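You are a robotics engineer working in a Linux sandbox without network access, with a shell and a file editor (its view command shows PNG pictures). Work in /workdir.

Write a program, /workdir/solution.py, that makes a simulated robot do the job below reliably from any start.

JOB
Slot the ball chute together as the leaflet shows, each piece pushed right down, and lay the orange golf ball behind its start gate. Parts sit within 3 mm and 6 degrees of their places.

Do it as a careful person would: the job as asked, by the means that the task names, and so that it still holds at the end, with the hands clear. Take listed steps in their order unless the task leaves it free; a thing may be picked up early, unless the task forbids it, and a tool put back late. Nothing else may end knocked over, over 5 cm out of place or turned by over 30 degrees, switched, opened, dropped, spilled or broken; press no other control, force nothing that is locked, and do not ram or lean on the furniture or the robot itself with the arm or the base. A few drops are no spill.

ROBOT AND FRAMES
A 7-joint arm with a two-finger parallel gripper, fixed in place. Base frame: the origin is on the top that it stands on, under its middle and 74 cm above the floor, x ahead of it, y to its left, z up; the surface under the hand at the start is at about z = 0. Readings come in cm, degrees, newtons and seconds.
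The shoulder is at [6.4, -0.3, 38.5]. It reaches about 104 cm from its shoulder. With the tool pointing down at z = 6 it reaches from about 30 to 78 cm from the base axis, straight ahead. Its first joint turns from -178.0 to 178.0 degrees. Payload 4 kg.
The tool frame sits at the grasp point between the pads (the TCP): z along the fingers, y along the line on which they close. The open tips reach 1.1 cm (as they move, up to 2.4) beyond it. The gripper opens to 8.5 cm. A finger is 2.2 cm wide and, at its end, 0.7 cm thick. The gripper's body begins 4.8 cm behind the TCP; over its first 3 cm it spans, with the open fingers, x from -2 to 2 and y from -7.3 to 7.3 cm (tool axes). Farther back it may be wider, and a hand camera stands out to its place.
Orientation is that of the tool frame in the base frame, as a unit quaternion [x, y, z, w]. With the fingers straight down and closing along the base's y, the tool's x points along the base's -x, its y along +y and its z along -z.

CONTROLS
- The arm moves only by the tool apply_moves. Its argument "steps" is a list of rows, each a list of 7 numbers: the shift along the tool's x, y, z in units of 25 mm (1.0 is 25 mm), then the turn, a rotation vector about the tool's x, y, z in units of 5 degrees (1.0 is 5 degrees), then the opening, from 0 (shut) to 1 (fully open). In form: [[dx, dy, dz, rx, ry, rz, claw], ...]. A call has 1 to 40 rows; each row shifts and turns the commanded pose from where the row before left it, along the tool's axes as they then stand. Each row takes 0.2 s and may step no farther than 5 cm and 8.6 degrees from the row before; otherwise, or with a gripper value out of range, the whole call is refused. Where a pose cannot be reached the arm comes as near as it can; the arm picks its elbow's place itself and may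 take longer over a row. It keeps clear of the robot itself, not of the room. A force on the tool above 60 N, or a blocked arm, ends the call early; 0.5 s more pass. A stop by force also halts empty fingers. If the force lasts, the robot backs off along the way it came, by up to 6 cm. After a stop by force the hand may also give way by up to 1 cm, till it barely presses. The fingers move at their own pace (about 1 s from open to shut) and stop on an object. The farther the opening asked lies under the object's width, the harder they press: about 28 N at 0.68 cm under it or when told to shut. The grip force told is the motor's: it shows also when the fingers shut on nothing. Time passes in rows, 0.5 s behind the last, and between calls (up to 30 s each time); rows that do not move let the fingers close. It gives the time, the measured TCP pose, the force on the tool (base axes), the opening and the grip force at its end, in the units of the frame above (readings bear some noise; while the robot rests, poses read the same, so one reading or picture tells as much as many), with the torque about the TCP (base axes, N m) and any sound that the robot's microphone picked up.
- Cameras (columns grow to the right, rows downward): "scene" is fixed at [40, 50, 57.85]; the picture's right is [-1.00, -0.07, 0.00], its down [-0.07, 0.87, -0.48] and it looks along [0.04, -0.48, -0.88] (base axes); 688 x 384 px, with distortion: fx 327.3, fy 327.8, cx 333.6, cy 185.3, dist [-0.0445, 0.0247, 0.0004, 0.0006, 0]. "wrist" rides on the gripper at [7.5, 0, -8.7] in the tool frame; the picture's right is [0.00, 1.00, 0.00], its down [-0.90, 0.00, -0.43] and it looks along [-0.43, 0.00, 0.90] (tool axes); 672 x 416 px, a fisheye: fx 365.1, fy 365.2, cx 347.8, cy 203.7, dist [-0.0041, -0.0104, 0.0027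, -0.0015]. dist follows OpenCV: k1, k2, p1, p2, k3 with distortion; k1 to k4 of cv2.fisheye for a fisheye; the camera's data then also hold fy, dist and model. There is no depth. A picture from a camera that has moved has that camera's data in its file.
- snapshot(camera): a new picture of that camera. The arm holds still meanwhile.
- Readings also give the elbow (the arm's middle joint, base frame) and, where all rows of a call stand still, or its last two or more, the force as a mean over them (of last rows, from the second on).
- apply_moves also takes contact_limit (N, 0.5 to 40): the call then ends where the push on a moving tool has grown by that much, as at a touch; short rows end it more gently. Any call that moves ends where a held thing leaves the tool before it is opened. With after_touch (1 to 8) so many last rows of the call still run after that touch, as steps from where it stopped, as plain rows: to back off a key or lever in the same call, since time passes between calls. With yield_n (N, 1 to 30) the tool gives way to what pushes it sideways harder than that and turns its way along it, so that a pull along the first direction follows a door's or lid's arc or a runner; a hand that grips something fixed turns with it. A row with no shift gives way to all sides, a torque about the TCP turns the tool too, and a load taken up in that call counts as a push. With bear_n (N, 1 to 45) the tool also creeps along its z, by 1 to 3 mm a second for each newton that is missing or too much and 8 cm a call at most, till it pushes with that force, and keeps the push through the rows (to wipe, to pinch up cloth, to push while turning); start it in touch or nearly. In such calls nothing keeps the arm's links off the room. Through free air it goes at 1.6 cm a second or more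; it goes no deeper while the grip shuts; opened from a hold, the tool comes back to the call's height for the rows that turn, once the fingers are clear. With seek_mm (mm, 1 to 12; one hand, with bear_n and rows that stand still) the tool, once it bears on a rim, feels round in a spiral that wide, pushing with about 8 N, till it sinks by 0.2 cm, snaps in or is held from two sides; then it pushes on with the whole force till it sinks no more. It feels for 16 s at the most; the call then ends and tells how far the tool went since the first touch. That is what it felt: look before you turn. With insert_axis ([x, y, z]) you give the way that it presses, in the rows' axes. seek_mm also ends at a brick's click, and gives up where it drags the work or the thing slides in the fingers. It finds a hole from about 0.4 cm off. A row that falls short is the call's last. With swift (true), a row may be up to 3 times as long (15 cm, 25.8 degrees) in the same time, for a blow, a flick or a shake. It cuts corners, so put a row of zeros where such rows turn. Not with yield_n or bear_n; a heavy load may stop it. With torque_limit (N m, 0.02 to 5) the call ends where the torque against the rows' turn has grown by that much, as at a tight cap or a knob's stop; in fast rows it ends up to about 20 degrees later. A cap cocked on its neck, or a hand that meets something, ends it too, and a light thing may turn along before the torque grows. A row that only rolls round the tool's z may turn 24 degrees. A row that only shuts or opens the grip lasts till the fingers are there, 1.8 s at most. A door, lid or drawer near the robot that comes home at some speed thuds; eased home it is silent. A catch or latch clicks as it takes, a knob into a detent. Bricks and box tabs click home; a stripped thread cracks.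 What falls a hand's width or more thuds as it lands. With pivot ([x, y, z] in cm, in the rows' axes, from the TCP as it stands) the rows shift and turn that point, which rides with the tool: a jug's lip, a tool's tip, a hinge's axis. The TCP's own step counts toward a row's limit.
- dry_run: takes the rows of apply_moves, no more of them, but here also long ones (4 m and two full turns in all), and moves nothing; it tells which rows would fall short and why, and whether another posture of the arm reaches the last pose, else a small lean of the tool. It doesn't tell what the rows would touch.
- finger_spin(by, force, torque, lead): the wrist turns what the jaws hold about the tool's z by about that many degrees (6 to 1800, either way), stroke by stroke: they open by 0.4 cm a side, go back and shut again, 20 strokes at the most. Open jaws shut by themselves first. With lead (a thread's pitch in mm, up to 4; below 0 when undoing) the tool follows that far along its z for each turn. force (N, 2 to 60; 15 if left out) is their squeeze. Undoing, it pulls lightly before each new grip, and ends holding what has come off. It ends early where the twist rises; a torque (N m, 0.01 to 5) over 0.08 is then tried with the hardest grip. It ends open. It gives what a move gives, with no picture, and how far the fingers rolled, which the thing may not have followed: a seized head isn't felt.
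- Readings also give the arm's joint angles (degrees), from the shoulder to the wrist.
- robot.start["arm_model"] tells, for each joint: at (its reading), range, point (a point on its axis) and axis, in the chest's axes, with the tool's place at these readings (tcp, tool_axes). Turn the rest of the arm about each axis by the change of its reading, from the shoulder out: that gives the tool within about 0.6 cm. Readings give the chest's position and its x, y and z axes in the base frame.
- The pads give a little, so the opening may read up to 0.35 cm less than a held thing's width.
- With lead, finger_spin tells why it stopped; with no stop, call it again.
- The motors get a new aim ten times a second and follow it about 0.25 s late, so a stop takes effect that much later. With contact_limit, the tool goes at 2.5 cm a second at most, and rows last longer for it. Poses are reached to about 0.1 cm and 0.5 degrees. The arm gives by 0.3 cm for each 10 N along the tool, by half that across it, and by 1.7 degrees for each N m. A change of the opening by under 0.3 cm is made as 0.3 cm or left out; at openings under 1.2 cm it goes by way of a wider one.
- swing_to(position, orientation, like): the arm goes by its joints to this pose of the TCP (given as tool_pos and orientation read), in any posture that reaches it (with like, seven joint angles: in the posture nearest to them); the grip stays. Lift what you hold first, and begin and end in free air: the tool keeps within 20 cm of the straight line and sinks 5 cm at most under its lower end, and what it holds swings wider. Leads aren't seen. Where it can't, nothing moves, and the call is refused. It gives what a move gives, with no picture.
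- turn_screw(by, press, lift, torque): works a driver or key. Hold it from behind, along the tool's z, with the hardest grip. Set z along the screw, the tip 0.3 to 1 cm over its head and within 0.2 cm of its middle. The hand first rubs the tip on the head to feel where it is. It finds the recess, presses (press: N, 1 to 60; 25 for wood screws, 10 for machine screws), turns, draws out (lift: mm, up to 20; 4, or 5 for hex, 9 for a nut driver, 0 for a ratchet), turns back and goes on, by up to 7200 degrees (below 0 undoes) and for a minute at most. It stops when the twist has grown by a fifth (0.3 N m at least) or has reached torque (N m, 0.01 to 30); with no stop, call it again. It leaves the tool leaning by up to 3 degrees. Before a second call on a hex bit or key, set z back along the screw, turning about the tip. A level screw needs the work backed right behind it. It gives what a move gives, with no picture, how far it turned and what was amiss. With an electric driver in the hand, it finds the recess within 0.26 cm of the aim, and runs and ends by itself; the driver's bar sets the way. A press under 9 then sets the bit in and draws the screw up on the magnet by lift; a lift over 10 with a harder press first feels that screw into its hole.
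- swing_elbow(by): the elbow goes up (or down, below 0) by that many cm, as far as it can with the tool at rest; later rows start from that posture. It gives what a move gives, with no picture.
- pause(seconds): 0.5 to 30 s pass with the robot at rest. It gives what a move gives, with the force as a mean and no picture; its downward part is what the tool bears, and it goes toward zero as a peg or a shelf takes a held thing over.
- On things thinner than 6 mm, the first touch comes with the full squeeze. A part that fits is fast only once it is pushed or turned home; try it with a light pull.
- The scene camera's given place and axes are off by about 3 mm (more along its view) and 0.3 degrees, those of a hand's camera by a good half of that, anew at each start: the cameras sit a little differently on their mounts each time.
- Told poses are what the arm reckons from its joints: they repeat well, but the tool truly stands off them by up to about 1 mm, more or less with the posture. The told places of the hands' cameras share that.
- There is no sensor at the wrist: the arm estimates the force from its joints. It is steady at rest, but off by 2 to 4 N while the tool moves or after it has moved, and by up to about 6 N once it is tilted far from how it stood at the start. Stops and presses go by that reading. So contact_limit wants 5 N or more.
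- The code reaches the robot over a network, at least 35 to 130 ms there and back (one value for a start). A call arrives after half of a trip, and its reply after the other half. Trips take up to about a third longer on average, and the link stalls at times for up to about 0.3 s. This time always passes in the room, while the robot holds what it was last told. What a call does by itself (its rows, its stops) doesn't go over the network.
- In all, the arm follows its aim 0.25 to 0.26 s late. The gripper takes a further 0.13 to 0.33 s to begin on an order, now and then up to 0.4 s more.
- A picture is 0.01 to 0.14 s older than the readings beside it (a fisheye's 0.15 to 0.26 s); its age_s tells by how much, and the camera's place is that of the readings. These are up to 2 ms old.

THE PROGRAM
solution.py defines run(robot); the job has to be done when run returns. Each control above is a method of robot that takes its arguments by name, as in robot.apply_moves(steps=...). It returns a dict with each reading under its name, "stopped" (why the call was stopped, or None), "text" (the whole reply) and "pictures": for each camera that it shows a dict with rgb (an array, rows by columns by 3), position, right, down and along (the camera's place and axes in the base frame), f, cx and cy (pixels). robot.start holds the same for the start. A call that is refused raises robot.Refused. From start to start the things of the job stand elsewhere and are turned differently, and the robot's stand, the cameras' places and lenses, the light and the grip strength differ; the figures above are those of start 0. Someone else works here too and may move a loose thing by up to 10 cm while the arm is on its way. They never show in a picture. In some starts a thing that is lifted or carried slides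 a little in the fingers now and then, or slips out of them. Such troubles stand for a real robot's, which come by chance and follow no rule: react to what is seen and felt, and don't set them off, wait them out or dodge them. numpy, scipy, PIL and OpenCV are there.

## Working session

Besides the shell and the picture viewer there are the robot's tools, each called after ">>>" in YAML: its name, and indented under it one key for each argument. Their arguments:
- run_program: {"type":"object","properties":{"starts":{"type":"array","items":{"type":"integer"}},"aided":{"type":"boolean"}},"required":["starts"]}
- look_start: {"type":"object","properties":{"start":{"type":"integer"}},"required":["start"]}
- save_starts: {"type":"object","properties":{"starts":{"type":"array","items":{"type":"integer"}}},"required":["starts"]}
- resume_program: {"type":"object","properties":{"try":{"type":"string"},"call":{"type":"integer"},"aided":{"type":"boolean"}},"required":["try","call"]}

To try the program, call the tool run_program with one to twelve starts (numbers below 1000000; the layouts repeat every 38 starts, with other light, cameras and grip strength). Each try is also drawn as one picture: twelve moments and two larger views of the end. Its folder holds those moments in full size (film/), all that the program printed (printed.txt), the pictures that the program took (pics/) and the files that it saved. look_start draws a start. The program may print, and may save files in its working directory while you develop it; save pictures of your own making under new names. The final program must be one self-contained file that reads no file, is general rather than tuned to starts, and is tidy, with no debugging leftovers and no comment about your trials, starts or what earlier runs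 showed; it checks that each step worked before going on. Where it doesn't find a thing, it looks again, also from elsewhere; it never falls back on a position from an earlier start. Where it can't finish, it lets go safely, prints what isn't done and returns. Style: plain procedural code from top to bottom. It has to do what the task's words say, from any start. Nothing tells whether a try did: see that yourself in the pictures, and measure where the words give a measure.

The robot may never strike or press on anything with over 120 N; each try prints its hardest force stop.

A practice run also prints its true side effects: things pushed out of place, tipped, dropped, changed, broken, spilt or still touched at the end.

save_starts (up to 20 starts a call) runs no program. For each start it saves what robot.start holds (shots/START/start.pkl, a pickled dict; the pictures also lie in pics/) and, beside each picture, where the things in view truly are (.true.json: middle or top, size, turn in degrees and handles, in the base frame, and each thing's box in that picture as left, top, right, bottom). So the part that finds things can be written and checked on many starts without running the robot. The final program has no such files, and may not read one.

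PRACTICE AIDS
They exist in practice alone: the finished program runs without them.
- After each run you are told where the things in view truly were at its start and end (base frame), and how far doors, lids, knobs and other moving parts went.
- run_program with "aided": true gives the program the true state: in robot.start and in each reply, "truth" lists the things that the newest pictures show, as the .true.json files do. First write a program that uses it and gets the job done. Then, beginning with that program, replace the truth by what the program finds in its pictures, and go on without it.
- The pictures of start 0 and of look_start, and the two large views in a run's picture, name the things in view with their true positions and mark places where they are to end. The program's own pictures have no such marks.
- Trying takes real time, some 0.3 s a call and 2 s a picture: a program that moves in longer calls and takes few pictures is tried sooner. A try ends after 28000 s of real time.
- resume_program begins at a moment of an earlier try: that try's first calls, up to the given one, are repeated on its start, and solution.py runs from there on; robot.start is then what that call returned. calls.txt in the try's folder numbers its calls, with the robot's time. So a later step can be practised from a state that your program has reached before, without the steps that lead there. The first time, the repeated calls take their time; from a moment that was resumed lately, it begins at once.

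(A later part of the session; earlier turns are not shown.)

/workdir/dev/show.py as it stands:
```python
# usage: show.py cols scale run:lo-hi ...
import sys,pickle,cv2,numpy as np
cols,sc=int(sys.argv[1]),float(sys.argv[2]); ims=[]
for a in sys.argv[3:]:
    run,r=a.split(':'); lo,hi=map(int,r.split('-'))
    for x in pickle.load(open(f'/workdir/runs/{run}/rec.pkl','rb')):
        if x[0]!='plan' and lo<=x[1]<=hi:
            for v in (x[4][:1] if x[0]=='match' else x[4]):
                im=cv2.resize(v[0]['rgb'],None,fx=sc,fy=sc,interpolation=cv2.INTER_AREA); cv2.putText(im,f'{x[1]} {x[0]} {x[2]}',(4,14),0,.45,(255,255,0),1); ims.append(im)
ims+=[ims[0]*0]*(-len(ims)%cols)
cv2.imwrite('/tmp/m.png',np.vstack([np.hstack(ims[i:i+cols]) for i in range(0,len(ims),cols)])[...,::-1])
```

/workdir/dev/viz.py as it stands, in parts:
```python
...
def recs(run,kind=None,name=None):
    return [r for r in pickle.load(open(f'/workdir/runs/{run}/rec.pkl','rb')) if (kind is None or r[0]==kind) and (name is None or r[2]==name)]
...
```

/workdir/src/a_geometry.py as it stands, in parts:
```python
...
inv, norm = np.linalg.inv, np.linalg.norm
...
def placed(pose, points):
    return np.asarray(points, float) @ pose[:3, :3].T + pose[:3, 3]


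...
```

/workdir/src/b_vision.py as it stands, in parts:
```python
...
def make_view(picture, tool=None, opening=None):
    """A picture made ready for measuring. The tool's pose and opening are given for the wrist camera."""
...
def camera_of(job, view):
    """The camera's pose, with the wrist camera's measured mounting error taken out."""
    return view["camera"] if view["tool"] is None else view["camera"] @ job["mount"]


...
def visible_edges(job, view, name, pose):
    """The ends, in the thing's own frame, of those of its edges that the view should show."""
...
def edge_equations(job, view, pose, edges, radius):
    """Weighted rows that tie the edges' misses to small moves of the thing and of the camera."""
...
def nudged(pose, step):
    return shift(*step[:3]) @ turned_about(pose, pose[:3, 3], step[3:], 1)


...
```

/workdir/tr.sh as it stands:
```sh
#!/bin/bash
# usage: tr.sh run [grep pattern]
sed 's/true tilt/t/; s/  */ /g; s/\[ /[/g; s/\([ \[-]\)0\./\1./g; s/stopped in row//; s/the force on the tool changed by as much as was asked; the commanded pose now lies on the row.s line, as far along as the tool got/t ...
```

View /tmp/m.png

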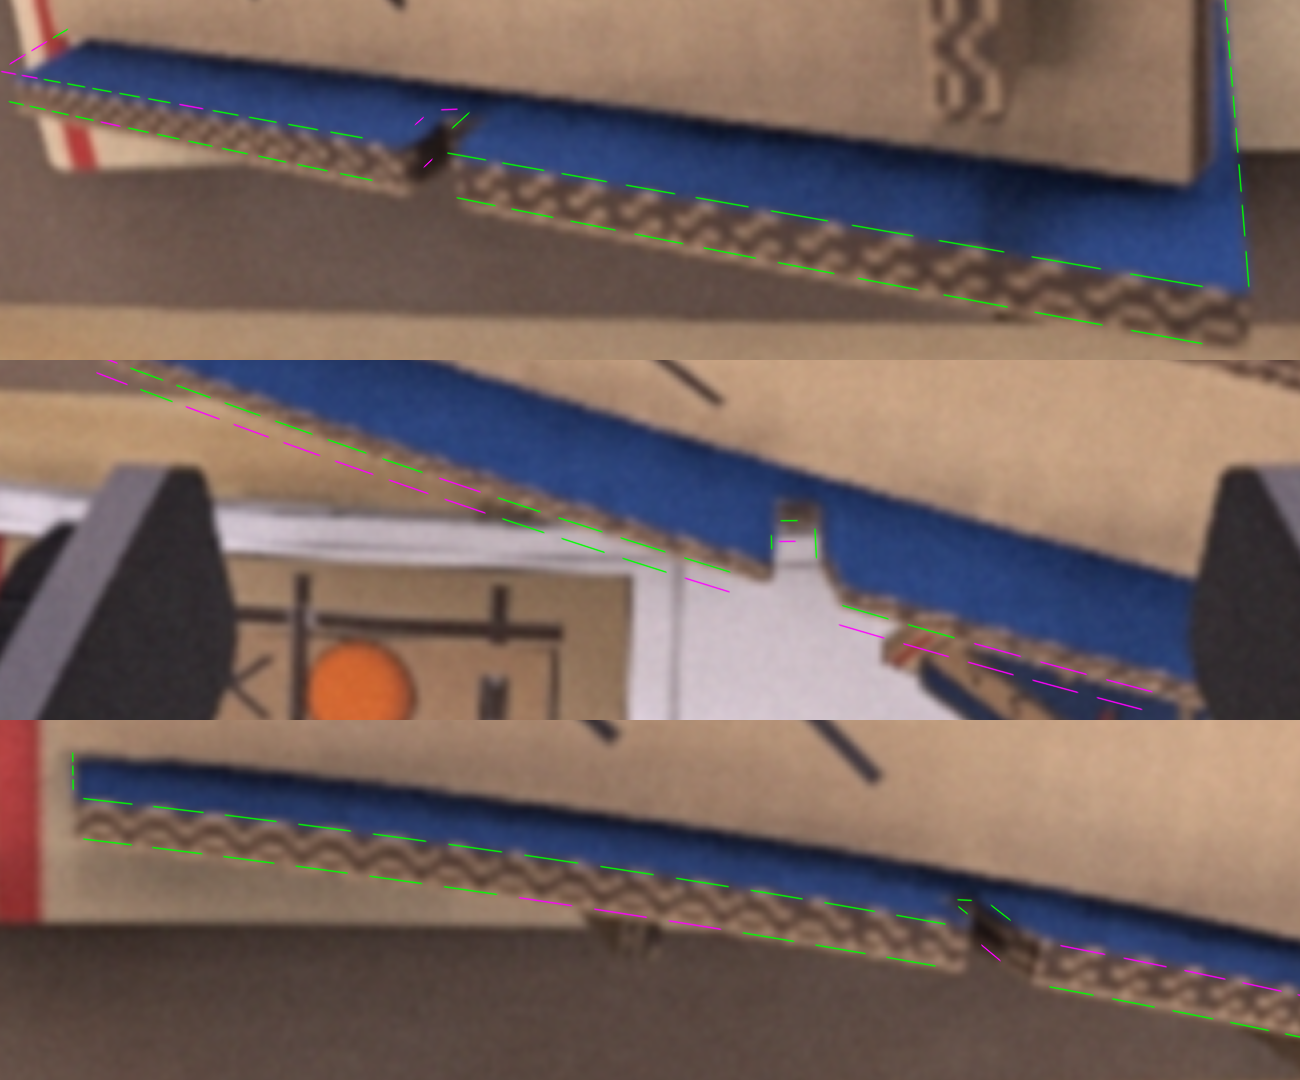

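```bash
cd /workdir && cat > t5.py <<'E'
from dev.viz import *
def camfit(job,v):
    tot=np.zeros(6); sp=np.array((.3,.3,.3,.5,.5,.5)); j=dict(job); n=0
    for radius in (6,4,3,2):
        rows,ms=[np.diag(1/sp)],[-tot/sp]; p=job['poses']['board']
        _,oc,m=edge_equations(j,v,p,visible_edges(j,v,'board',p),radius); rows.append(oc); ms.append(m)
        st=np.linalg.lstsq(np.vstack(rows),np.concatenate(ms),rcond=None)[0]; tot+=st; j['mount']=j['mount']@nudged(np.eye(4),st)
    D=camera_of(j,v)@inv(camera_of(job,v)); pt=placed(v['camera'],22*Z)
    return (placed(D,pt)-pt)@v['tool'][:3,:3],six(D)[3:]@v['tool'][:3,:3],len(m)
for run in sys.argv[1:]:
    E=[]
    for r in recs(run,'inspect')[:10]:
        out=[camfit(r[3],make_view(*v)) for v in r[4]]; E+=[np.r_[o[0],o[1]] for o in out]
        if run==sys.argv[1]: print(r[1],r[2][:5],*[np.r_[o[0],o[1]] for o in out])
    print(run,np.mean(E,0),np.std(E,0),r[4][0][0].get('age_s'))
E
python t5.py 018_start45 017_start45 018_start47 017_start54 017_start40 017_start43 018_start56 017_start51| sed 's/  */ /g; s/0\././g'
```

```text
33 tall [ .03 -.03 -.06 .11 -.26 .05] [ .04 -.12 -.05 .01 -.42 .04] [ .10 -.07 -.08 -.09 -.08 -.02]
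70 tall [ .18 .04 -.14 -.08 -.38 .07] [ .06 -.06 -.15 -.04 -.37 .08] [ .05 -.02 -.12 -.09 -.14 .01]
82 short [ .01 -.04 -.07 .08 -.12 .06] [ .02 -.11 -.08 .10 -.43 .07] [ .08 -.09 -.06 -.01 -.13 .05]
130 short [ .11 .04 -.08 .17 -.34 .15] [ .03 -.04 -.15 -.04 -.20 -.01] [-.01 .06 -.16 -.08 .08 .03]
142 bed [-.09 -.08 .01 -.08 -.02 -.01] [ .02 -.01 -.09 .20 .13 .10] [ .04 -.03 -.06 .42 .18 .01]
192 bed [ .13 .07 -.11 .04 -.27 .07] [ .01 -.00 -.13 -.08 -.17 -.01] [ .01 .04 -.13 -.06 -.23 -.03]
204 first [-.11 .18 .00 -.02 .19 -.05] [-.00 .09 -.10 .07 .09 -.09] [ .08 .11 -.16 .00 .26 -.00]
258 first [ .14 .07 -.07 .05 -.26 .07] [ .01 -.02 -.26 -.01 -.19 -.00] [-.01 .05 -.13 -.10 .13 .05]
342 first [ .10 .11 -.06 .05 -.07 .08] [ .04 .03 -.13 -.01 -.16 -.01] [ .05 .10 -.15 .04 -.12 -.06]
366 first [ .13 .13 -.09 -.05 .05 .05] [ .05 .07 -.09 .05 -.05 .01] [ .02 .12 -.09 -.04 -.01 .01]
018_start45 [ .04 .02 -.10 .02 -.11 .03] [.06 .08 .05 .11 .19 .05] .239
017_start45 [ .03 .01 -.09 .03 -.14 .03] [.05 .05 .03 .10 .18 .06] .242
018_start47 [ .01 -.01 -.09 .04 -.02 .02] [.03 .03 .04 .08 .16 .05] .179
017_start54 [ .02 -.02 -.08 .02 -.09 .01] [.05 .05 .03 .11 .19 .05] .2
017_start40 [ .01 .00 -.11 .02 -.06 -.00] [.03 .03 .04 .09 .13 .04] .189
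017_start43 [ .00 -.01 -.14 -.05 -.01 -.00] [.04 .04 .05 .12 .11 .04] .219
018_start56 [ .01 .02 -.06 .05 -.05 .00] [.04 .03 .04 .10 .15 .04] .177
017_start51 [ .03 .01 -.11 .01 -.05 .00] [.05 .05 .04 .10 .14 .04] .243
```

```bash
cd /workdir && ./tr.sh 018_start47 'gate' 190 | tail -4; ./tr.sh 018_start60 . 200 | sed -n '/DROP/,$p' | cut -c1-190 | head -14;  ./tr.sh 018_start62 . 200 | sed -n '/DROP/,$p' | head -26; python dev/show.py 3 0.7 018_start47:680-700 018_start55:310-320 018_start65:290-300 018_start64:570-600
```

```text
653 735 find_piece gate .37 [-8.35 -20.64 5.49 65.54 85.89 -76.47] ERR [-5.02 -26.10 -4.84] t 110 yaw -180.0 4s
665 750 find_piece gate .41 [-51.19 15.45 5.59 90.25 -103.74 52.07] ERR [-53.53 10.11 -4.34] t 110 yaw -180.0 4s
677 768 find_piece gate .65 [70.48 -6.50 3.87 79.45 -126.61 -24.73] ERR [68.85 -10.79 -4.24] t 110 yaw -180.0 4s
689 782 inspect gate True .58 moved [-.48 .36 1.21 5.02 -2.39 -1.61] ERR [67.91 -10.27 -5.37] t 110 yaw -180.0
279 328 DROP second side 14 of 18
282 335 opening .0 .1
283 336 LETGO RuntimeError: it slipped out of the fingers
298 353 inspect second side False .26 moved [2.97 -1.64 .64 4.02 -2.74 13.26] ERR [-2.00 -4.72 9.54] t 62 yaw 71.0
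310 364 find_piece second side .95 [-4.02 -.45 6.98 38.10 25.40 -27.91] ERR [.05 -.04 -.13] t 62 yaw 71.0 7s
322 378 inspect second side True .97 moved [-.02 -.02 .02 -.32 .24 -.01] SEAT [-1.17 .49 1.65] [-48.90 38.31 -1.51] ERR [.03 -.04 -.14] t 62 yaw 71.0
322 378 PLAN second side span [.18 3.21 1.92 168.22 -14.72 53.04] flat [-26.30 .25 2.90 -.00 -.00 -90.00] wrist [51.55 44.16 21.35] [28.34 39.99 153.58] 3s
327 391 fingers 5.61 6.48 31.1 [-.2, -.3, 2.5] [44.4, 52.8, -5.2, 92.0, -26.9, 43.0, 17.2]
332 395 grip second side .97 [.04 .01 -.02 -.76 .04 .00] 6.48 ERR [.01 -.12 -.03] t 62 yaw 70.0
336 401 grip second side .97 [.02 .00 .07 -.01 -.17 -.08] 6.48 ERR [.01 -.02 -.09] t 95 yaw .0
336 401 carrier board True .97 [-.04 .10 -.00 .00 -.00 -.05] ERR [.01 .06 -1.38] t 0 yaw 90.0
346 413 grip second side .97 [.00 -.00 -.06 -.08 -.32 .02] 6.48 ERR [-.02 -.07 -.03] t 89 yaw .0
346 413 lower second side [.00 .00 .00] miss [.07 .12 .15] [-.4, .0, 6.2]
350 417 STOP  9: the arm was blocked (forearm on something outside); the commanded pose is now the measured one [-.5, .2, -1.2] [132.4, 44.4, 83.2, 139.9, -36.4, 21.6, -36.8]
101 121 DROP short brace 1 of 8
104 125 opening .0 .1
105 126 LETGO RuntimeError: it slipped out of the fingers
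120 141 inspect short brace True .56 moved [.02 -4.42 -.10 -1.07 -.20 -3.22] ERR [.16 -.00 .26] t 0 yaw 136.0
120 141 PLAN short brace pinch [.00 3.10 -.00 90.00 .00 .00] seat [3.00 .00 .00 69.28 -69.28 -69.28] wrist [56.64 43.26 -58.51] [55.87 39.54 -78.38] 0s
130 155 fingers 0 .65 22.1 [-.5, -1.4, -.5] [30.4, 61.2, 27.6, 80.8, -35.6, 49.8, -35.7]
135 159 grip short brace .87 [.00 -.00 -.00 -.00 .00 -.00] .65 ERR [-.04 -.04 .30] t 1 yaw 135.0
139 163 grip short brace .88 [.00 -.00 -.00 -.00 .00 -.00] .65 ERR [-.05 .00 .28] t 3 yaw 135.0
139 163 carrier base True .56 [.01 -.04 -.00 .00 -.00 -.01] ERR [.01 -.03 -.07] t 0 yaw 45.0
145 171 SLID short brace .87 [.01 -.00 -.06 -.00 -2.80 -.00] .65 ERR [-.08 -.05 .26] t 0 yaw 135.0
145 171 BLOCKED short brace [.00 -.00 .00] miss [.02 -.03 .36] [-4.0, -2.3, 12.3]
149 174 grip short brace .8 [.00 .00 .00 -.00 -.00 .00] .65 ERR [-.08 .10 .30] t 3 yaw 135.0
149 174 carrier base True .56 [-.12 -.04 -.00 .00 -.00 -.07] ERR [-.04 .01 -.07] t 0 yaw 45.0
156 183 SLID short brace .81 [.05 .00 -.09 -.00 -2.76 -.00] .65 ERR [-.12 -.02 .32] t 0 yaw 135.0
156 183 BLOCKED short brace [.00 -.00 .00] miss [.03 -.02 .43] [-3.6, -4.2, 12.9]
160 186 grip short brace .75 [-.00 -.00 -.00 .00 -.00 -.00] .65 ERR [-.08 .05 .36] t 3 yaw 135.0
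160 186 carrier base True .56 [-.10 .05 .00 .00 -.00 .28] ERR [-.07 -.01 -.07] t 0 yaw 45.0
164 191 STOP  7: touch [-.1, .0, 1.1] [54.2, 59.8, 32.5, 84.9, -33.3, 43.9, -56.1]
166 194 grip short brace .8 [-.00 -.00 -.00 .00 -.00 -.00] .65 ERR [-.06 .04 .38] t 3 yaw 135.0
166 194 BLOCKED short brace [.06 -.16 .00] miss [-.02 -.11 1.49] [.3, .0, .9]
170 197 grip short brace .75 [-.00 -.00 -.00 .00 -.00 -.00] .65 ERR [-.11 .04 .38] t 3 yaw 135.0
170 197 carrier base True .56 [-.01 .02 -.00 .00 -.00 .01] ERR [-.08 .01 -.07] t 0 yaw 45.0
181 211 SLID short brace .78 [.02 .00 -.07 .00 -2.71 -.00] .65 ERR [-.11 .03 .37] t 0 yaw 135.0
181 211 BLOCKED short brace [-.06 .16 .00] miss [.16 .08 .48] [-5.3, -5.3, 15.7]
185 214 grip short brace .79 [.00 -.00 .00 .00 .00 -.00] .65 ERR [-.11 -.03 .38] t 3 yaw 135.0
185 214 carrier base True .56 [.15 .11 .00 .00 -.00 .18] ERR [-.07 -.02 -.07] t 0 yaw 45.0
```

View /tmp/m.png

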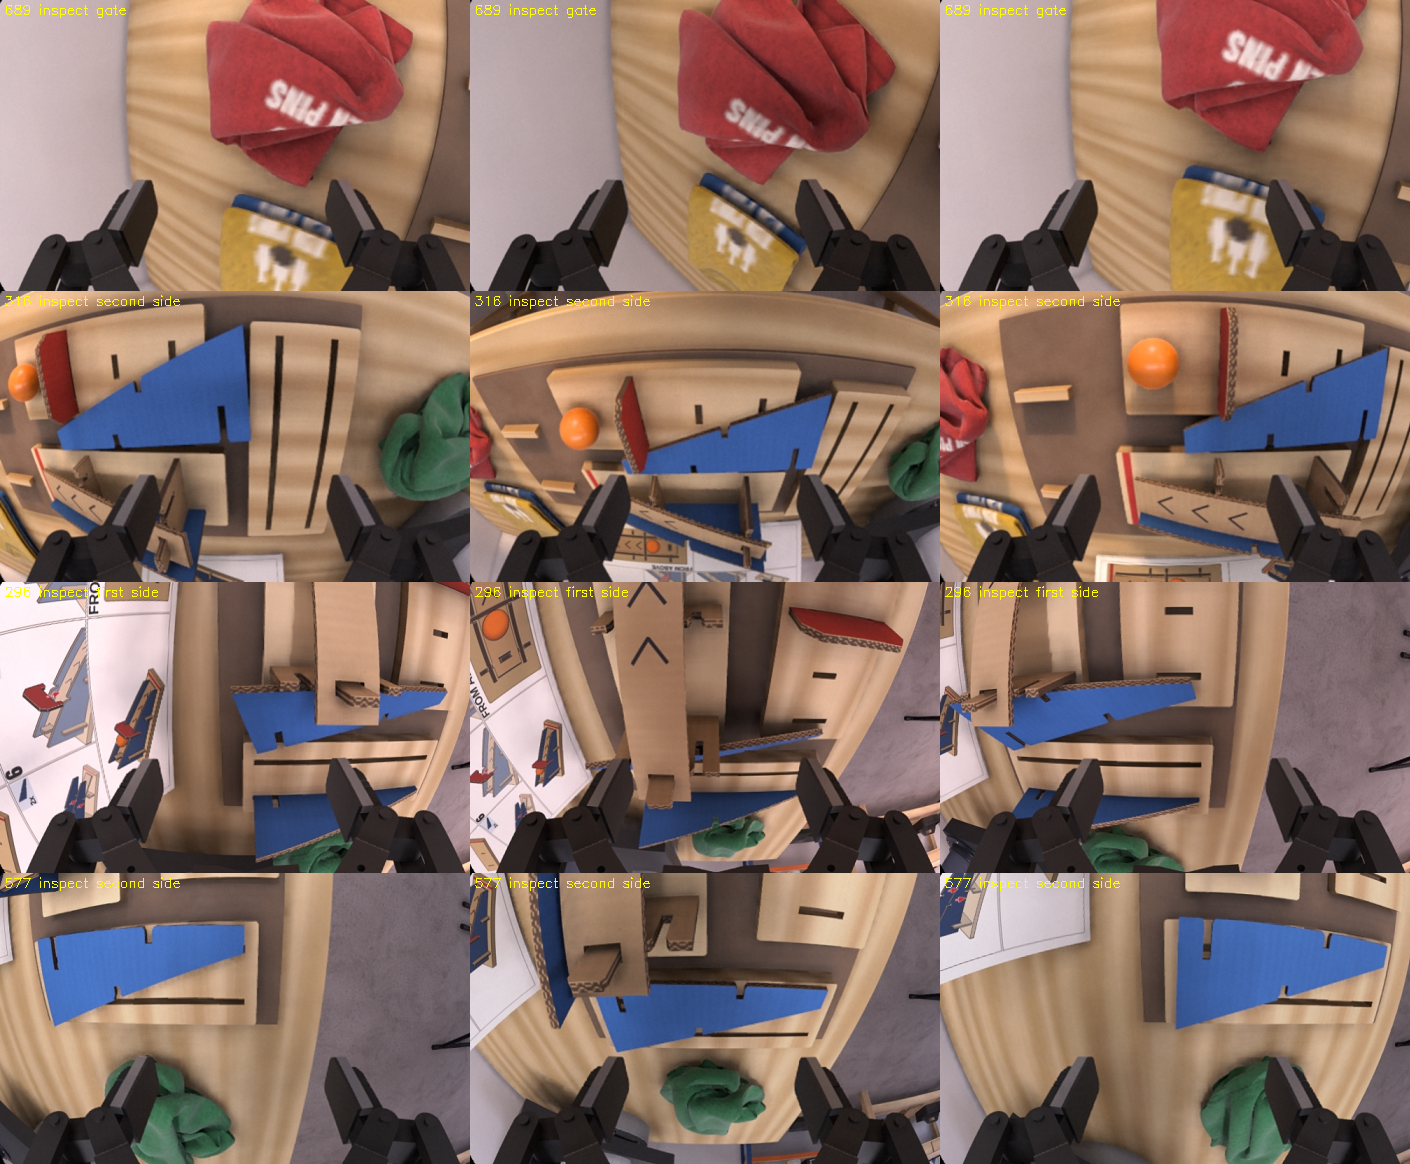

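```bash
cd /workdir && wc -l src/*.py && cat src/a_geometry.py src/b_vision.py
```

```text
  240 src/a_geometry.py
  209 src/b_vision.py
  188 src/c_search.py
  173 src/d_motion.py
  139 src/e_plan.py
  326 src/f_job.py
 1275 total
"""Slots the ball chute together and lays the golf ball behind its start gate.

Lengths are in cm and angles in degrees. A pose is a 4 x 4 matrix in the robot's base frame.
"""
import contextlib
import functools
import itertools

import cv2
import numpy as np
from scipy.spatial.transform import Rotation

inv, norm = np.linalg.inv, np.linalg.norm
X, Y, Z = np.eye(3)


# ---------------------------------------------------------------- poses

def shift(x, y, z):
    pose = np.eye(4)
    pose[:3, 3] = x, y, z
    return pose


def turn(axis, degrees):
    pose = np.eye(4)
    pose[:3, :3] = Rotation.from_rotvec(np.radians(degrees) * np.asarray(axis, float)).as_matrix()
    return pose


def raised(pose, height):
    return shift(0, 0, height) @ pose


def turned_about(pose, point, axis, degrees):
    return shift(*point) @ turn(axis, degrees) @ shift(*-point) @ pose


def placed(pose, points):
    return np.asarray(points, float) @ pose[:3, :3].T + pose[:3, 3]


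def turn_between(first, second):
    """The rotation vector, in base axes, that leads from the first pose to the second."""
    return np.degrees(Rotation.from_matrix(second[:3, :3] @ first[:3, :3].T).as_rotvec())


def unit(vectors):
    return vectors / (norm(vectors, axis=-1, keepdims=True) + 1e-12)


def heading(vector):
    return np.degrees(np.arctan2(vector[1], vector[0]))


def wrapped(degrees):
    return (degrees + 180) % 360 - 180


# ---------------------------------------------------------------- the kit's shapes

CELL = 0.05


def rectangle(x, y, length, width):
    return [(x + i * length / 2, y + j * width / 2) for i, j in ((-1, -1), (1, -1), (1, 1), (-1, 1))]


def mirrored(half):
    return half + [(-x, y) for x, y in reversed(half)]


def slot(x, mouth_in, floor, mouth_out, way):
    """A chamfered slot at x, for an outline that runs along +x (way 1) or -x (way -1)."""
    lead = 0.4 * np.sign(floor - mouth_in)
    return [(x - 0.53 * way, mouth_in), (x - 0.33 * way, mouth_in + lead), (x - 0.33 * way, floor),
            (x + 0.33 * way, floor), (x + 0.33 * way, mouth_out + lead), (x + 0.53 * way, mouth_out)]


def chevron(x):
    return [(x + 0.21, 0), (x - 1.52, 1.3), (x - 1.68, 1.1), (x - 0.21, 0), (x - 1.68, -1.1), (x - 1.52, -1.3)]


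def ring_edges(ring, z, face, hole):
    """Short pieces of a ring's edges, each as its two ends and the normals of its face and wall."""
    ring = np.array([(x, y, z) for x, y in ring])
    if (cv2.contourArea(ring[:, :2].astype(np.float32), True) > 0) == hole:
        ring = ring[::-1]
    edges = []
    for a, b in zip(ring, np.roll(ring, -1, 0)):
        length, along = norm(b - a), unit(b - a)
        if length > 0.55:
            cuts = np.linspace(0.15, length - 0.15, int(np.ceil(length / 1.1)) + 1)
            edges += [(a + s * along, a + t * along, face * Z, np.cross(along, Z)) for s, t in zip(cuts, cuts[1:])]
    return edges


def make_shape(slabs, marks=()):
    """A shape of slabs (rings, low z, high z), outline first; marks are printed on the first slab."""
    edges, fields = [], []
    for rings, low, high in slabs:
        corner = np.min(rings[0], 0) - 2
        inside = np.zeros(((np.max(rings[0], 0) + 2 - corner) / CELL).astype(int)[::-1], np.uint8)
        for k, ring in enumerate(rings):
            edges += ring_edges(ring, high, 1, k > 0) + ring_edges(ring, low, -1, k > 0)
            cv2.fillPoly(inside, [np.round((np.array(ring) - corner) / CELL).astype(np.int32)], int(k == 0))
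        field = cv2.distanceTransform(1 - inside, cv2.DIST_L2, 5) - cv2.distanceTransform(inside, cv2.DIST_L2, 5)
        fields.append((corner, (field + 0.5) * CELL, low, high))
    printed = [edge[:3] + (Z,) for ring in marks for edge in ring_edges(ring, slabs[0][2], 1, True)]
    return {"slabs": slabs, "fields": fields, "edges": np.array(edges + printed),
            "middle": np.append(np.min(slabs[0][0][0], 0) + np.max(slabs[0][0][0], 0), 0) / 2}


def field_at(corner, field, points):
    cell = np.clip(np.round((points[..., :2] - corner) / CELL).astype(int), 0, np.array(field.shape[::-1]) - 1)
    return field[cell[..., 1], cell[..., 0]]


def distance_to(name, pose, points):
    """How far points lie outside a thing (below 0: inside); exact only within 2 cm."""
    local = placed(inv(pose), points)
    if name == "ball":
        return norm(local, axis=-1) - BALL_RADIUS
    nearest = np.inf
    for corner, field, low, high in SHAPES[name]["fields"]:
        across = np.maximum(low - local[..., 2], local[..., 2] - high)
        nearest = np.minimum(nearest, np.maximum(field_at(corner, field, local), across))
    return nearest


CARD = 0.6
SLOPE = 20.0
BALL_RADIUS = 2.135
SIDE_Y = 2.85
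BOARD_TOP = 0.6
BASE_THICKNESS = 1.8

# Upright pieces have x across, y up and z through the card; the bed has x downhill from its hole.
TALL_BRACE = mirrored([(1.8, -1.1), (2.0, -0.7), (2.0, 0), (4.6, 0), (4.6, 7.22), *slot(SIDE_Y, 7.22, 3.62, 7.22, -1),
                       (1.0, 7.22), (1.0, 10.0), (0.8, 10.4)])
SHORT_BRACE = mirrored([(1.0, -1.1), (1.2, -0.7), (1.2, 0), (4.6, 0), (4.6, 3.02), *slot(SIDE_Y, 3.02, 1.52, 3.02, -1)])
GATE = mirrored([(3.2, 1.44), (3.2, 0.4), (3.4, 0), (4.6, 0), (4.6, 4.4), (3.4, 5.8)])
SIDE = [(-11, 0), *slot(-8.5, 0, 3.62, 0, 1), *slot(3, 0, 1.52, 0, 1), (11.5, 0), (11.5, 2.4),
        *slot(-0.78, 6.68, 5.63, 7.06, -1), (-11, 10.59)]
BED = [rectangle(9.45, 0, 23.7, 4.5), rectangle(0, 0, 0.95, 2.1)]

# The work board's rack slots: x, y and length.
RACK_SLOTS = [(-9, -9, 4.08), (-3, -9, 2.48), (3, -9, 9.28), (-18.5, 0, 22.6), (-23.5, 0, 22.6)]
SLOT_RINGS = [rectangle(x, y, 0.68, length) for x, y, length in RACK_SLOTS]
SLOT_FLOOR = 1.0

SHAPES = {
    "board": make_shape([([rectangle(0, 0, 54, 30)], 0, BOARD_TOP),
                         ([rectangle(0, -9, 24, 10.4)] + SLOT_RINGS[:3], BOARD_TOP, 2.2),
                         ([rectangle(-21, 0, 10, 25)] + SLOT_RINGS[3:], BOARD_TOP, 2.6),
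                         ([rectangle(21.5, -6, 7, 1.2)], BOARD_TOP, 2.0),
                         ([rectangle(21.5, 7, 7, 1.2)], BOARD_TOP, 2.0)]),
    "base": make_shape([([rectangle(0, 0, 27, 10.4), rectangle(-8.5, 0, 0.68, 4.08), rectangle(3, 0, 0.68, 2.48)],
                         -BASE_THICKNESS, 0)], [rectangle(12.4, 0, 0.8, 10.4)]),
    "bed": make_shape([(BED, -CARD / 2, CARD / 2)], [chevron(x) for x in (10.8, 14.63, 18.47)]),
    "tall brace": make_shape([([TALL_BRACE], -CARD / 2, CARD / 2)]),
    "short brace": make_shape([([SHORT_BRACE], -CARD / 2, CARD / 2)]),
    "first side": make_shape([([SIDE], -CARD / 2, CARD / 2)]),
    "second side": make_shape([([SIDE], -CARD / 2, CARD / 2)]),
    "gate": make_shape([([GATE], -CARD / 2, CARD / 2)]),
}


def middle_of(name, pose):
    return pose[:3, 3] if name == "ball" else placed(pose, SHAPES[name]["middle"])


def points_of(name):
    if name == "ball":
        return BALL_RADIUS * unit(box_points(np.array([(-1, -1, -1), (1, 1, 1)]), 0.7))
    return SHAPES[name]["edges"][:, :2].reshape(-1, 3)


ALONG = turn(X, 90)
ACROSS = turn(Z, -90) @ ALONG

# Where the leaflet puts the pieces, in its order, from the middle of the base's top (x toward the red line).
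SEATS = {"tall brace": shift(-8.5, 0, 0) @ ACROSS,
         "short brace": shift(3, 0, 0) @ ACROSS,
         "bed": shift(-8.5, 0, 7.65) @ turn(Y, SLOPE),
         "first side": shift(0, SIDE_Y, 0) @ ALONG,
         "second side": shift(0, -SIDE_Y, 0) @ ALONG,
         "gate": shift(-0.78, 0, 4.2) @ ACROSS}
BALL_SEAT = shift(-3.2, 0, 8.31)

# How the work board's racks and battens hold the pieces.
RACKED = {"tall brace": shift(-9, -9, 2.2) @ ACROSS,
          "short brace": shift(-3, -9, 2.2) @ ACROSS,
          "bed": shift(21.5, 9.45, 2.3) @ turn(Z, -90),
          "first side": shift(-18.5, 0.25, 1.0) @ ACROSS,
          "second side": shift(-23.5, 0.25, 1.0) @ ACROSS,
          "gate": shift(3, -9, 1.0) @ ACROSS}


# ---------------------------------------------------------------- the hand's shape

FULL_OPENING = 8.53


def tip_reach(opening):
    """How far the finger tips stand beyond the TCP; they swing on a parallel linkage."""
    return np.sqrt(5.71 ** 2 - (opening / 2 - 0.49) ** 2) - 3.25


def finger_boxes(opening):
    """Pairs of opposite corners, in the tool frame, of boxes round the fingers."""
    y, tip = opening / 2, tip_reach(opening)
    boxes = np.array([[(-1.1, y, tip - 3.8), (1.1, y + 0.75, tip)],
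                      [(-0.8, y, tip - 3.8), (0.8, y + 1.4, tip - 0.7)],
                      [(-1.5, y, tip - 5.6), (1.5, y + 2.9, tip - 3.7)],
                      [(-1.9, y + 0.3, -5.0), (1.9, y / 2 + 5.1, tip - 4.7)]])
    return np.concatenate([boxes, boxes * (1, -1, 1)])


# The palm, the wrist and the housings and cameras on it.
BODY_BOXES = np.array([[(-2, -7.3, -9.5), (2, 7.3, -4.8)], [(-3.9, -3.9, -36), (3.9, 3.9, -9.3)],
                       [(-5.7, -2.2, -12.5), (-3, 2.2, -8)], [(4, -2, -12.5), (10.4, 2, -8.2)],
                       [(4, -4.6, -16.5), (8.5, 4.6, -13.5)]])


def box_points(box, spacing):
    ticks = [np.linspace(low, high, int(np.ceil(abs(high - low) / spacing)) + 1) for low, high in box.T]
    grid = np.stack(np.meshgrid(*ticks), -1).reshape(-1, 3)
    return grid[np.isclose(grid[:, None], box).any((1, 2))]


@functools.cache
def hand_points(opening):
    """Points on the hand in the tool frame, and the room that each should have; the tips may touch."""
    spacings = (0.6, 0.8, 1.2, 1.6) * 2
    points = np.vstack([box_points(*pair) for pair in zip(finger_boxes(opening), spacings)]
                       + [box_points(box, 2.2) for box in BODY_BOXES])
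    return points, np.minimum(0.1 * (tip_reach(opening) - points[:, 2]) - 0.08, 1.0)


# ---------------------------------------------------------------- pictures

def make_view(picture, tool=None, opening=None):
    """A picture made ready for measuring. The tool's pose and opening are given for the wrist camera."""
    camera = shift(*picture["position"])
    axes = np.array([picture["right"], picture["down"], picture["along"]]).T
    camera[:3, :3] = Rotation.from_matrix(axes).as_matrix()
    image = cv2.GaussianBlur(np.asarray(picture["rgb"], np.float32), (0, 0), 0.6)
    view = {"lens": picture, "camera": camera, "tool": tool, "image": image * 180 / np.percentile(image, 95)}
    covered = np.ones(image.shape[:2], np.uint8)
    covered[1:-1, 1:-1] = 0
    if tool is not None:
        for box in finger_boxes(opening):
            corners = np.stack(np.meshgrid(*box.T), -1).reshape(-1, 3)
            pixels = lens_pixels(picture, placed(inv(camera) @ tool, corners))
            cv2.fillConvexPoly(covered, cv2.convexHull(pixels.astype(np.int32)), 1)
    view["free"] = 1 - cv2.dilate(covered, np.ones((11, 11), np.uint8))
    return view


def lens_pixels(lens, points):
    """Pixels of points that are given in the camera's own axes."""
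    x, y, z = np.moveaxis(points, -1, 0)
    k = [float(term) for term in lens["dist"]]
    if lens["model"] == "fisheye":
        radius = np.hypot(x, y) + 1e-9
        angle = np.arctan2(radius, z)
        s = np.minimum(angle, 1.3) ** 2
        scale = angle * (1 + s * (k[0] + s * (k[1] + s * (k[2] + s * k[3])))) / radius
        u, v = x * scale, y * scale
    else:
        x, y = x / np.maximum(z, 1), y / np.maximum(z, 1)
        s = np.minimum(x * x + y * y, 3)
        scale = 1 + s * (k[0] + s * (k[1] + s * k[4]))
        u = x * scale + 2 * k[2] * x * y + k[3] * (s + 2 * x * x)
        v = y * scale + 2 * k[3] * x * y + k[2] * (s + 2 * y * y)
    return np.stack([lens["f"] * u + lens["cx"], lens["fy"] * v + lens["cy"]], -1)


def camera_of(job, view):
    """The camera's pose, with the wrist camera's measured mounting error taken out."""
    return view["camera"] if view["tool"] is None else view["camera"] @ job["mount"]


def pixels_of(job, view, points):
    return lens_pixels(view["lens"], placed(inv(camera_of(job, view)), points))


def rays_of(view, pixels):
    """Lines of sight through pixels, in the camera's own axes, with z = 1."""
    lens = view["lens"]
    matrix = np.array([[lens["f"], 0, lens["cx"]], [0, lens["fy"], lens["cy"]], [0, 0, 1]], float)
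    undistort = cv2.fisheye.undistortPoints if lens["model"] == "fisheye" else cv2.undistortPoints
    flat = undistort(np.array(pixels, float).reshape(-1, 1, 2), matrix, np.array(lens["dist"], float))[:, 0]
    return np.column_stack([flat, np.ones(len(flat))])


def sample(image, pixels):
    """The image's values at an array of pixels; 0 outside it."""
    flat = np.clip(pixels, -9, 9999).reshape(-1, 2).astype(np.float32)
    padded = np.pad(flat, ((0, 1024 - len(flat) % 1024), (0, 0))).reshape(-1, 1024, 2)
    values = cv2.remap(image, padded, None, cv2.INTER_LINEAR)
    return values.reshape(-1, *image.shape[2:])[:len(flat)].reshape(pixels.shape[:-1] + image.shape[2:])


def hidden_by(name, pose, points, eye, margin):
    """Which points a thing, grown by the margin, hides from the eye."""
    points, eye = placed(inv(pose), points), placed(inv(pose), eye)
    toward, far = unit(eye - points), norm(eye - points, axis=1)
    if name == "ball":
        nearest = np.maximum(-(points * toward).sum(1), 0)
        return norm(points + toward * nearest[:, None], axis=1) < BALL_RADIUS + margin
    hidden = np.zeros(len(points), bool)
    for corner, field, low, high in SHAPES[name]["fields"]:
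        ends = [np.clip((z - points[:, 2]) / (toward[:, 2] + 1e-9), 0.25, far) for z in (low - margin / 2, high + margin / 2)]
        line = points + toward * np.linspace(*ends, 16)[..., None]
        hidden |= (ends[0] != ends[1]) & (field_at(corner, field, line) < margin).any(0)
    return hidden


def in_sight(job, view, name, pose, points):
    """Which points of a thing are in the picture, with no finger or known thing before them."""
    seen = sample(view["free"], pixels_of(job, view, points)) > 0
    eye = camera_of(job, view)[:3, 3]
    for other, place in {**job["poses"], name: pose}.items():
        seen[seen] = ~hidden_by(other, place, points[seen], eye, -0.05 if other == name else 0.12)
    return seen


# ---------------------------------------------------------------- fitting shapes to edges

def ball_outline(eye):
    """The ball's outline, as short edges, for an eye at that place from its middle."""
    share = BALL_RADIUS / max(norm(eye), 3)
    rim = Rotation.from_rotvec(np.linspace(0, 2 * np.pi, 49)[:, None] * unit(eye)).apply(unit(np.cross(eye, (1, 2, 0.1))))
    rim = BALL_RADIUS * (np.sqrt(1 - share ** 2) * rim + share * unit(eye))
    return np.stack([rim[:-1], rim[1:]], 1)


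def visible_edges(job, view, name, pose):
    """The ends, in the thing's own frame, of those of its edges that the view should show."""
    eye = placed(inv(pose), camera_of(job, view)[:3, 3])
    if name == "ball":
        edges = ball_outline(eye)
    else:
        edges = SHAPES[name]["edges"]
        toward = unit(eye - edges[:, 0])
        face, wall = (edges[:, 2] * toward).sum(1), (edges[:, 3] * toward).sum(1)
        edges = edges[(face > 0.15) | ((name in SEATS) & (wall > 0.3) & (face < 0.03)), :2]
    return edges[in_sight(job, view, name, pose, placed(pose, edges.mean(1)))]


def measure_edges(job, view, ends, radius):
    """For each edge: its normal in the picture, the way in pixels to the edge found there, and its contrast."""
    share = np.linspace(0, 1, 7)[:, None]
    pixels = pixels_of(job, view, ends[:, :1] * (1 - share) + ends[:, 1:] * share)
    normal = unit(pixels[:, -1] - pixels[:, 0])[:, ::-1] * (1, -1)
    steps = np.arange(-radius - 1, radius + 1.1, 0.5)
    profile = sample(view["image"], pixels[:, :, None] + normal[:, None, None] * steps[:, None]).mean(1)
    slope = norm(profile[:, 2:] - profile[:, :-2], axis=-1)
    before, peak, after = slope[:, :-2], slope[:, 1:-1], slope[:, 2:]
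    merit = np.sqrt(peak) * ((peak >= before) & (peak > after)) * np.exp(-(steps[2:-2] / radius) ** 2)
    best = np.arange(len(ends)), merit.argmax(1)
    fine = 0.25 * (after - before)[best] / np.maximum((2 * peak - before - after)[best], 1e-6)
    return normal, steps[2:-2][best[1]] + np.clip(fine, -0.25, 0.25), peak[best] * (merit[best] > 0)


def edge_equations(job, view, pose, edges, radius):
    """Weighted rows that tie the edges' misses to small moves of the thing and of the camera."""
    camera = camera_of(job, view)
    ends = placed(pose, edges)
    normal, miss, contrast = measure_edges(job, view, ends, radius)
    points = ends.mean(1)
    local = placed(inv(camera), points)
    moved = lens_pixels(view["lens"], local[:, None] + 0.01 * np.eye(3)) - lens_pixels(view["lens"], local)[:, None]
    rate = (moved * normal[:, None]).sum(-1) / 0.01
    base_rate = rate @ camera[:3, :3].T
    of_thing = np.hstack([base_rate, np.radians(np.cross(points - pose[:3, 3], base_rate))])
    of_camera = -np.hstack([rate, np.radians(np.cross(local, rate))])
    weight = np.clip((contrast - 3) / 12, 0, 1) / np.sqrt(1 + (4 * miss / radius) ** 2)
    return of_thing * weight[:, None], of_camera * weight[:, None], miss * weight


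def nudged(pose, step):
    return shift(*step[:3]) @ turned_about(pose, pose[:3, 3], step[3:], 1)


def fit_pose(job, views, name, pose, spread, axes=np.eye(4), radii=(6, 4, 3, 2, 2)):
    """Draws a thing's pose onto the edges in the views. spread: the doubt in its shift and turn along the axes."""
    prior, total = np.kron(np.eye(2), axes[:3, :3].T) / np.array(spread)[:, None], np.zeros(6)
    for k, radius in enumerate(radii):
        if k % 2 == 0:
            edges = [visible_edges(job, view, name, pose) for view in views]
        rows, misses = [prior], [-prior @ total]
        for view, seen in zip(views, edges):
            of_thing, _, miss = edge_equations(job, view, pose, seen, radius)
            rows.append(of_thing)
            misses.append(miss)
        step = np.linalg.lstsq(np.vstack(rows), np.concatenate(misses), rcond=None)[0]
        pose, total = nudged(pose, step), total + step
    return pose


def edges_found(job, views, name, pose):
    """For each edge that the views should show, whether there is one just where this pose puts it."""
    found = []
    for view in views:
        _, miss, contrast = measure_edges(job, view, placed(pose, visible_edges(job, view, name, pose)), 4)
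        found += list((abs(miss) < 1.2) & (contrast > 5))
    return found


def support(job, views, name, pose):
    found = edges_found(job, views, name, pose)
    return sum(found) / max(len(found), 12)


FREE = (1.0, 1.0, 1.0, 8.0, 8.0, 8.0)
LEVEL = (0.5, 0.5, 0.1, 0.01, 0.01, 2.0)
SLIDING = (0.2, 0.2, 0.005, 0.005, 0.005, 1.0)


def calibrate_mount(job, views):
    """Fits the board, the base and the wrist camera's mounting error to views from several sides."""
    spread = np.array(LEVEL + LEVEL + (0.2, 0.2, 0.3, 0.3, 0.3, 0.3))
    total = np.zeros(18)
    for radius in (8, 6, 4, 3, 2, 2):
        rows, misses = [np.diag(1 / spread)], [-total / spread]
        for view in views:
            for k, name in enumerate(("board", "base")):
                pose = job["poses"][name]
                of_thing, of_camera, miss = edge_equations(job, view, pose, visible_edges(job, view, name, pose), radius)
                rows.append(np.hstack([of_thing * (k == 0), of_thing * (k == 1), of_camera]))
                misses.append(miss)
        step = np.linalg.lstsq(np.vstack(rows), np.concatenate(misses), rcond=None)[0]
        total += step
        job["poses"]["board"] = nudged(job["poses"]["board"], step[:6])
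        job["poses"]["base"] = nudged(job["poses"]["base"], step[6:12])
        job["mount"] = job["mount"] @ nudged(np.eye(4), step[12:])
    job["poses"]["board"][2, 3] = job["poses"]["base"][2, 3] - BASE_THICKNESS - BOARD_TOP


def reading_bias(views):
    """The steady gap between the tool's told place and the place that the wrist camera's data imply."""
    rows = [np.hstack([view["tool"][:3, :3], np.eye(3)]) for view in views] + [0.1 * np.eye(6)[3:]]
    gaps = [view["camera"][:3, 3] - view["tool"][:3, 3] for view in views] + [np.zeros(3)]
    return np.linalg.lstsq(np.vstack(rows), np.concatenate(gaps), rcond=None)[0][3:]
```

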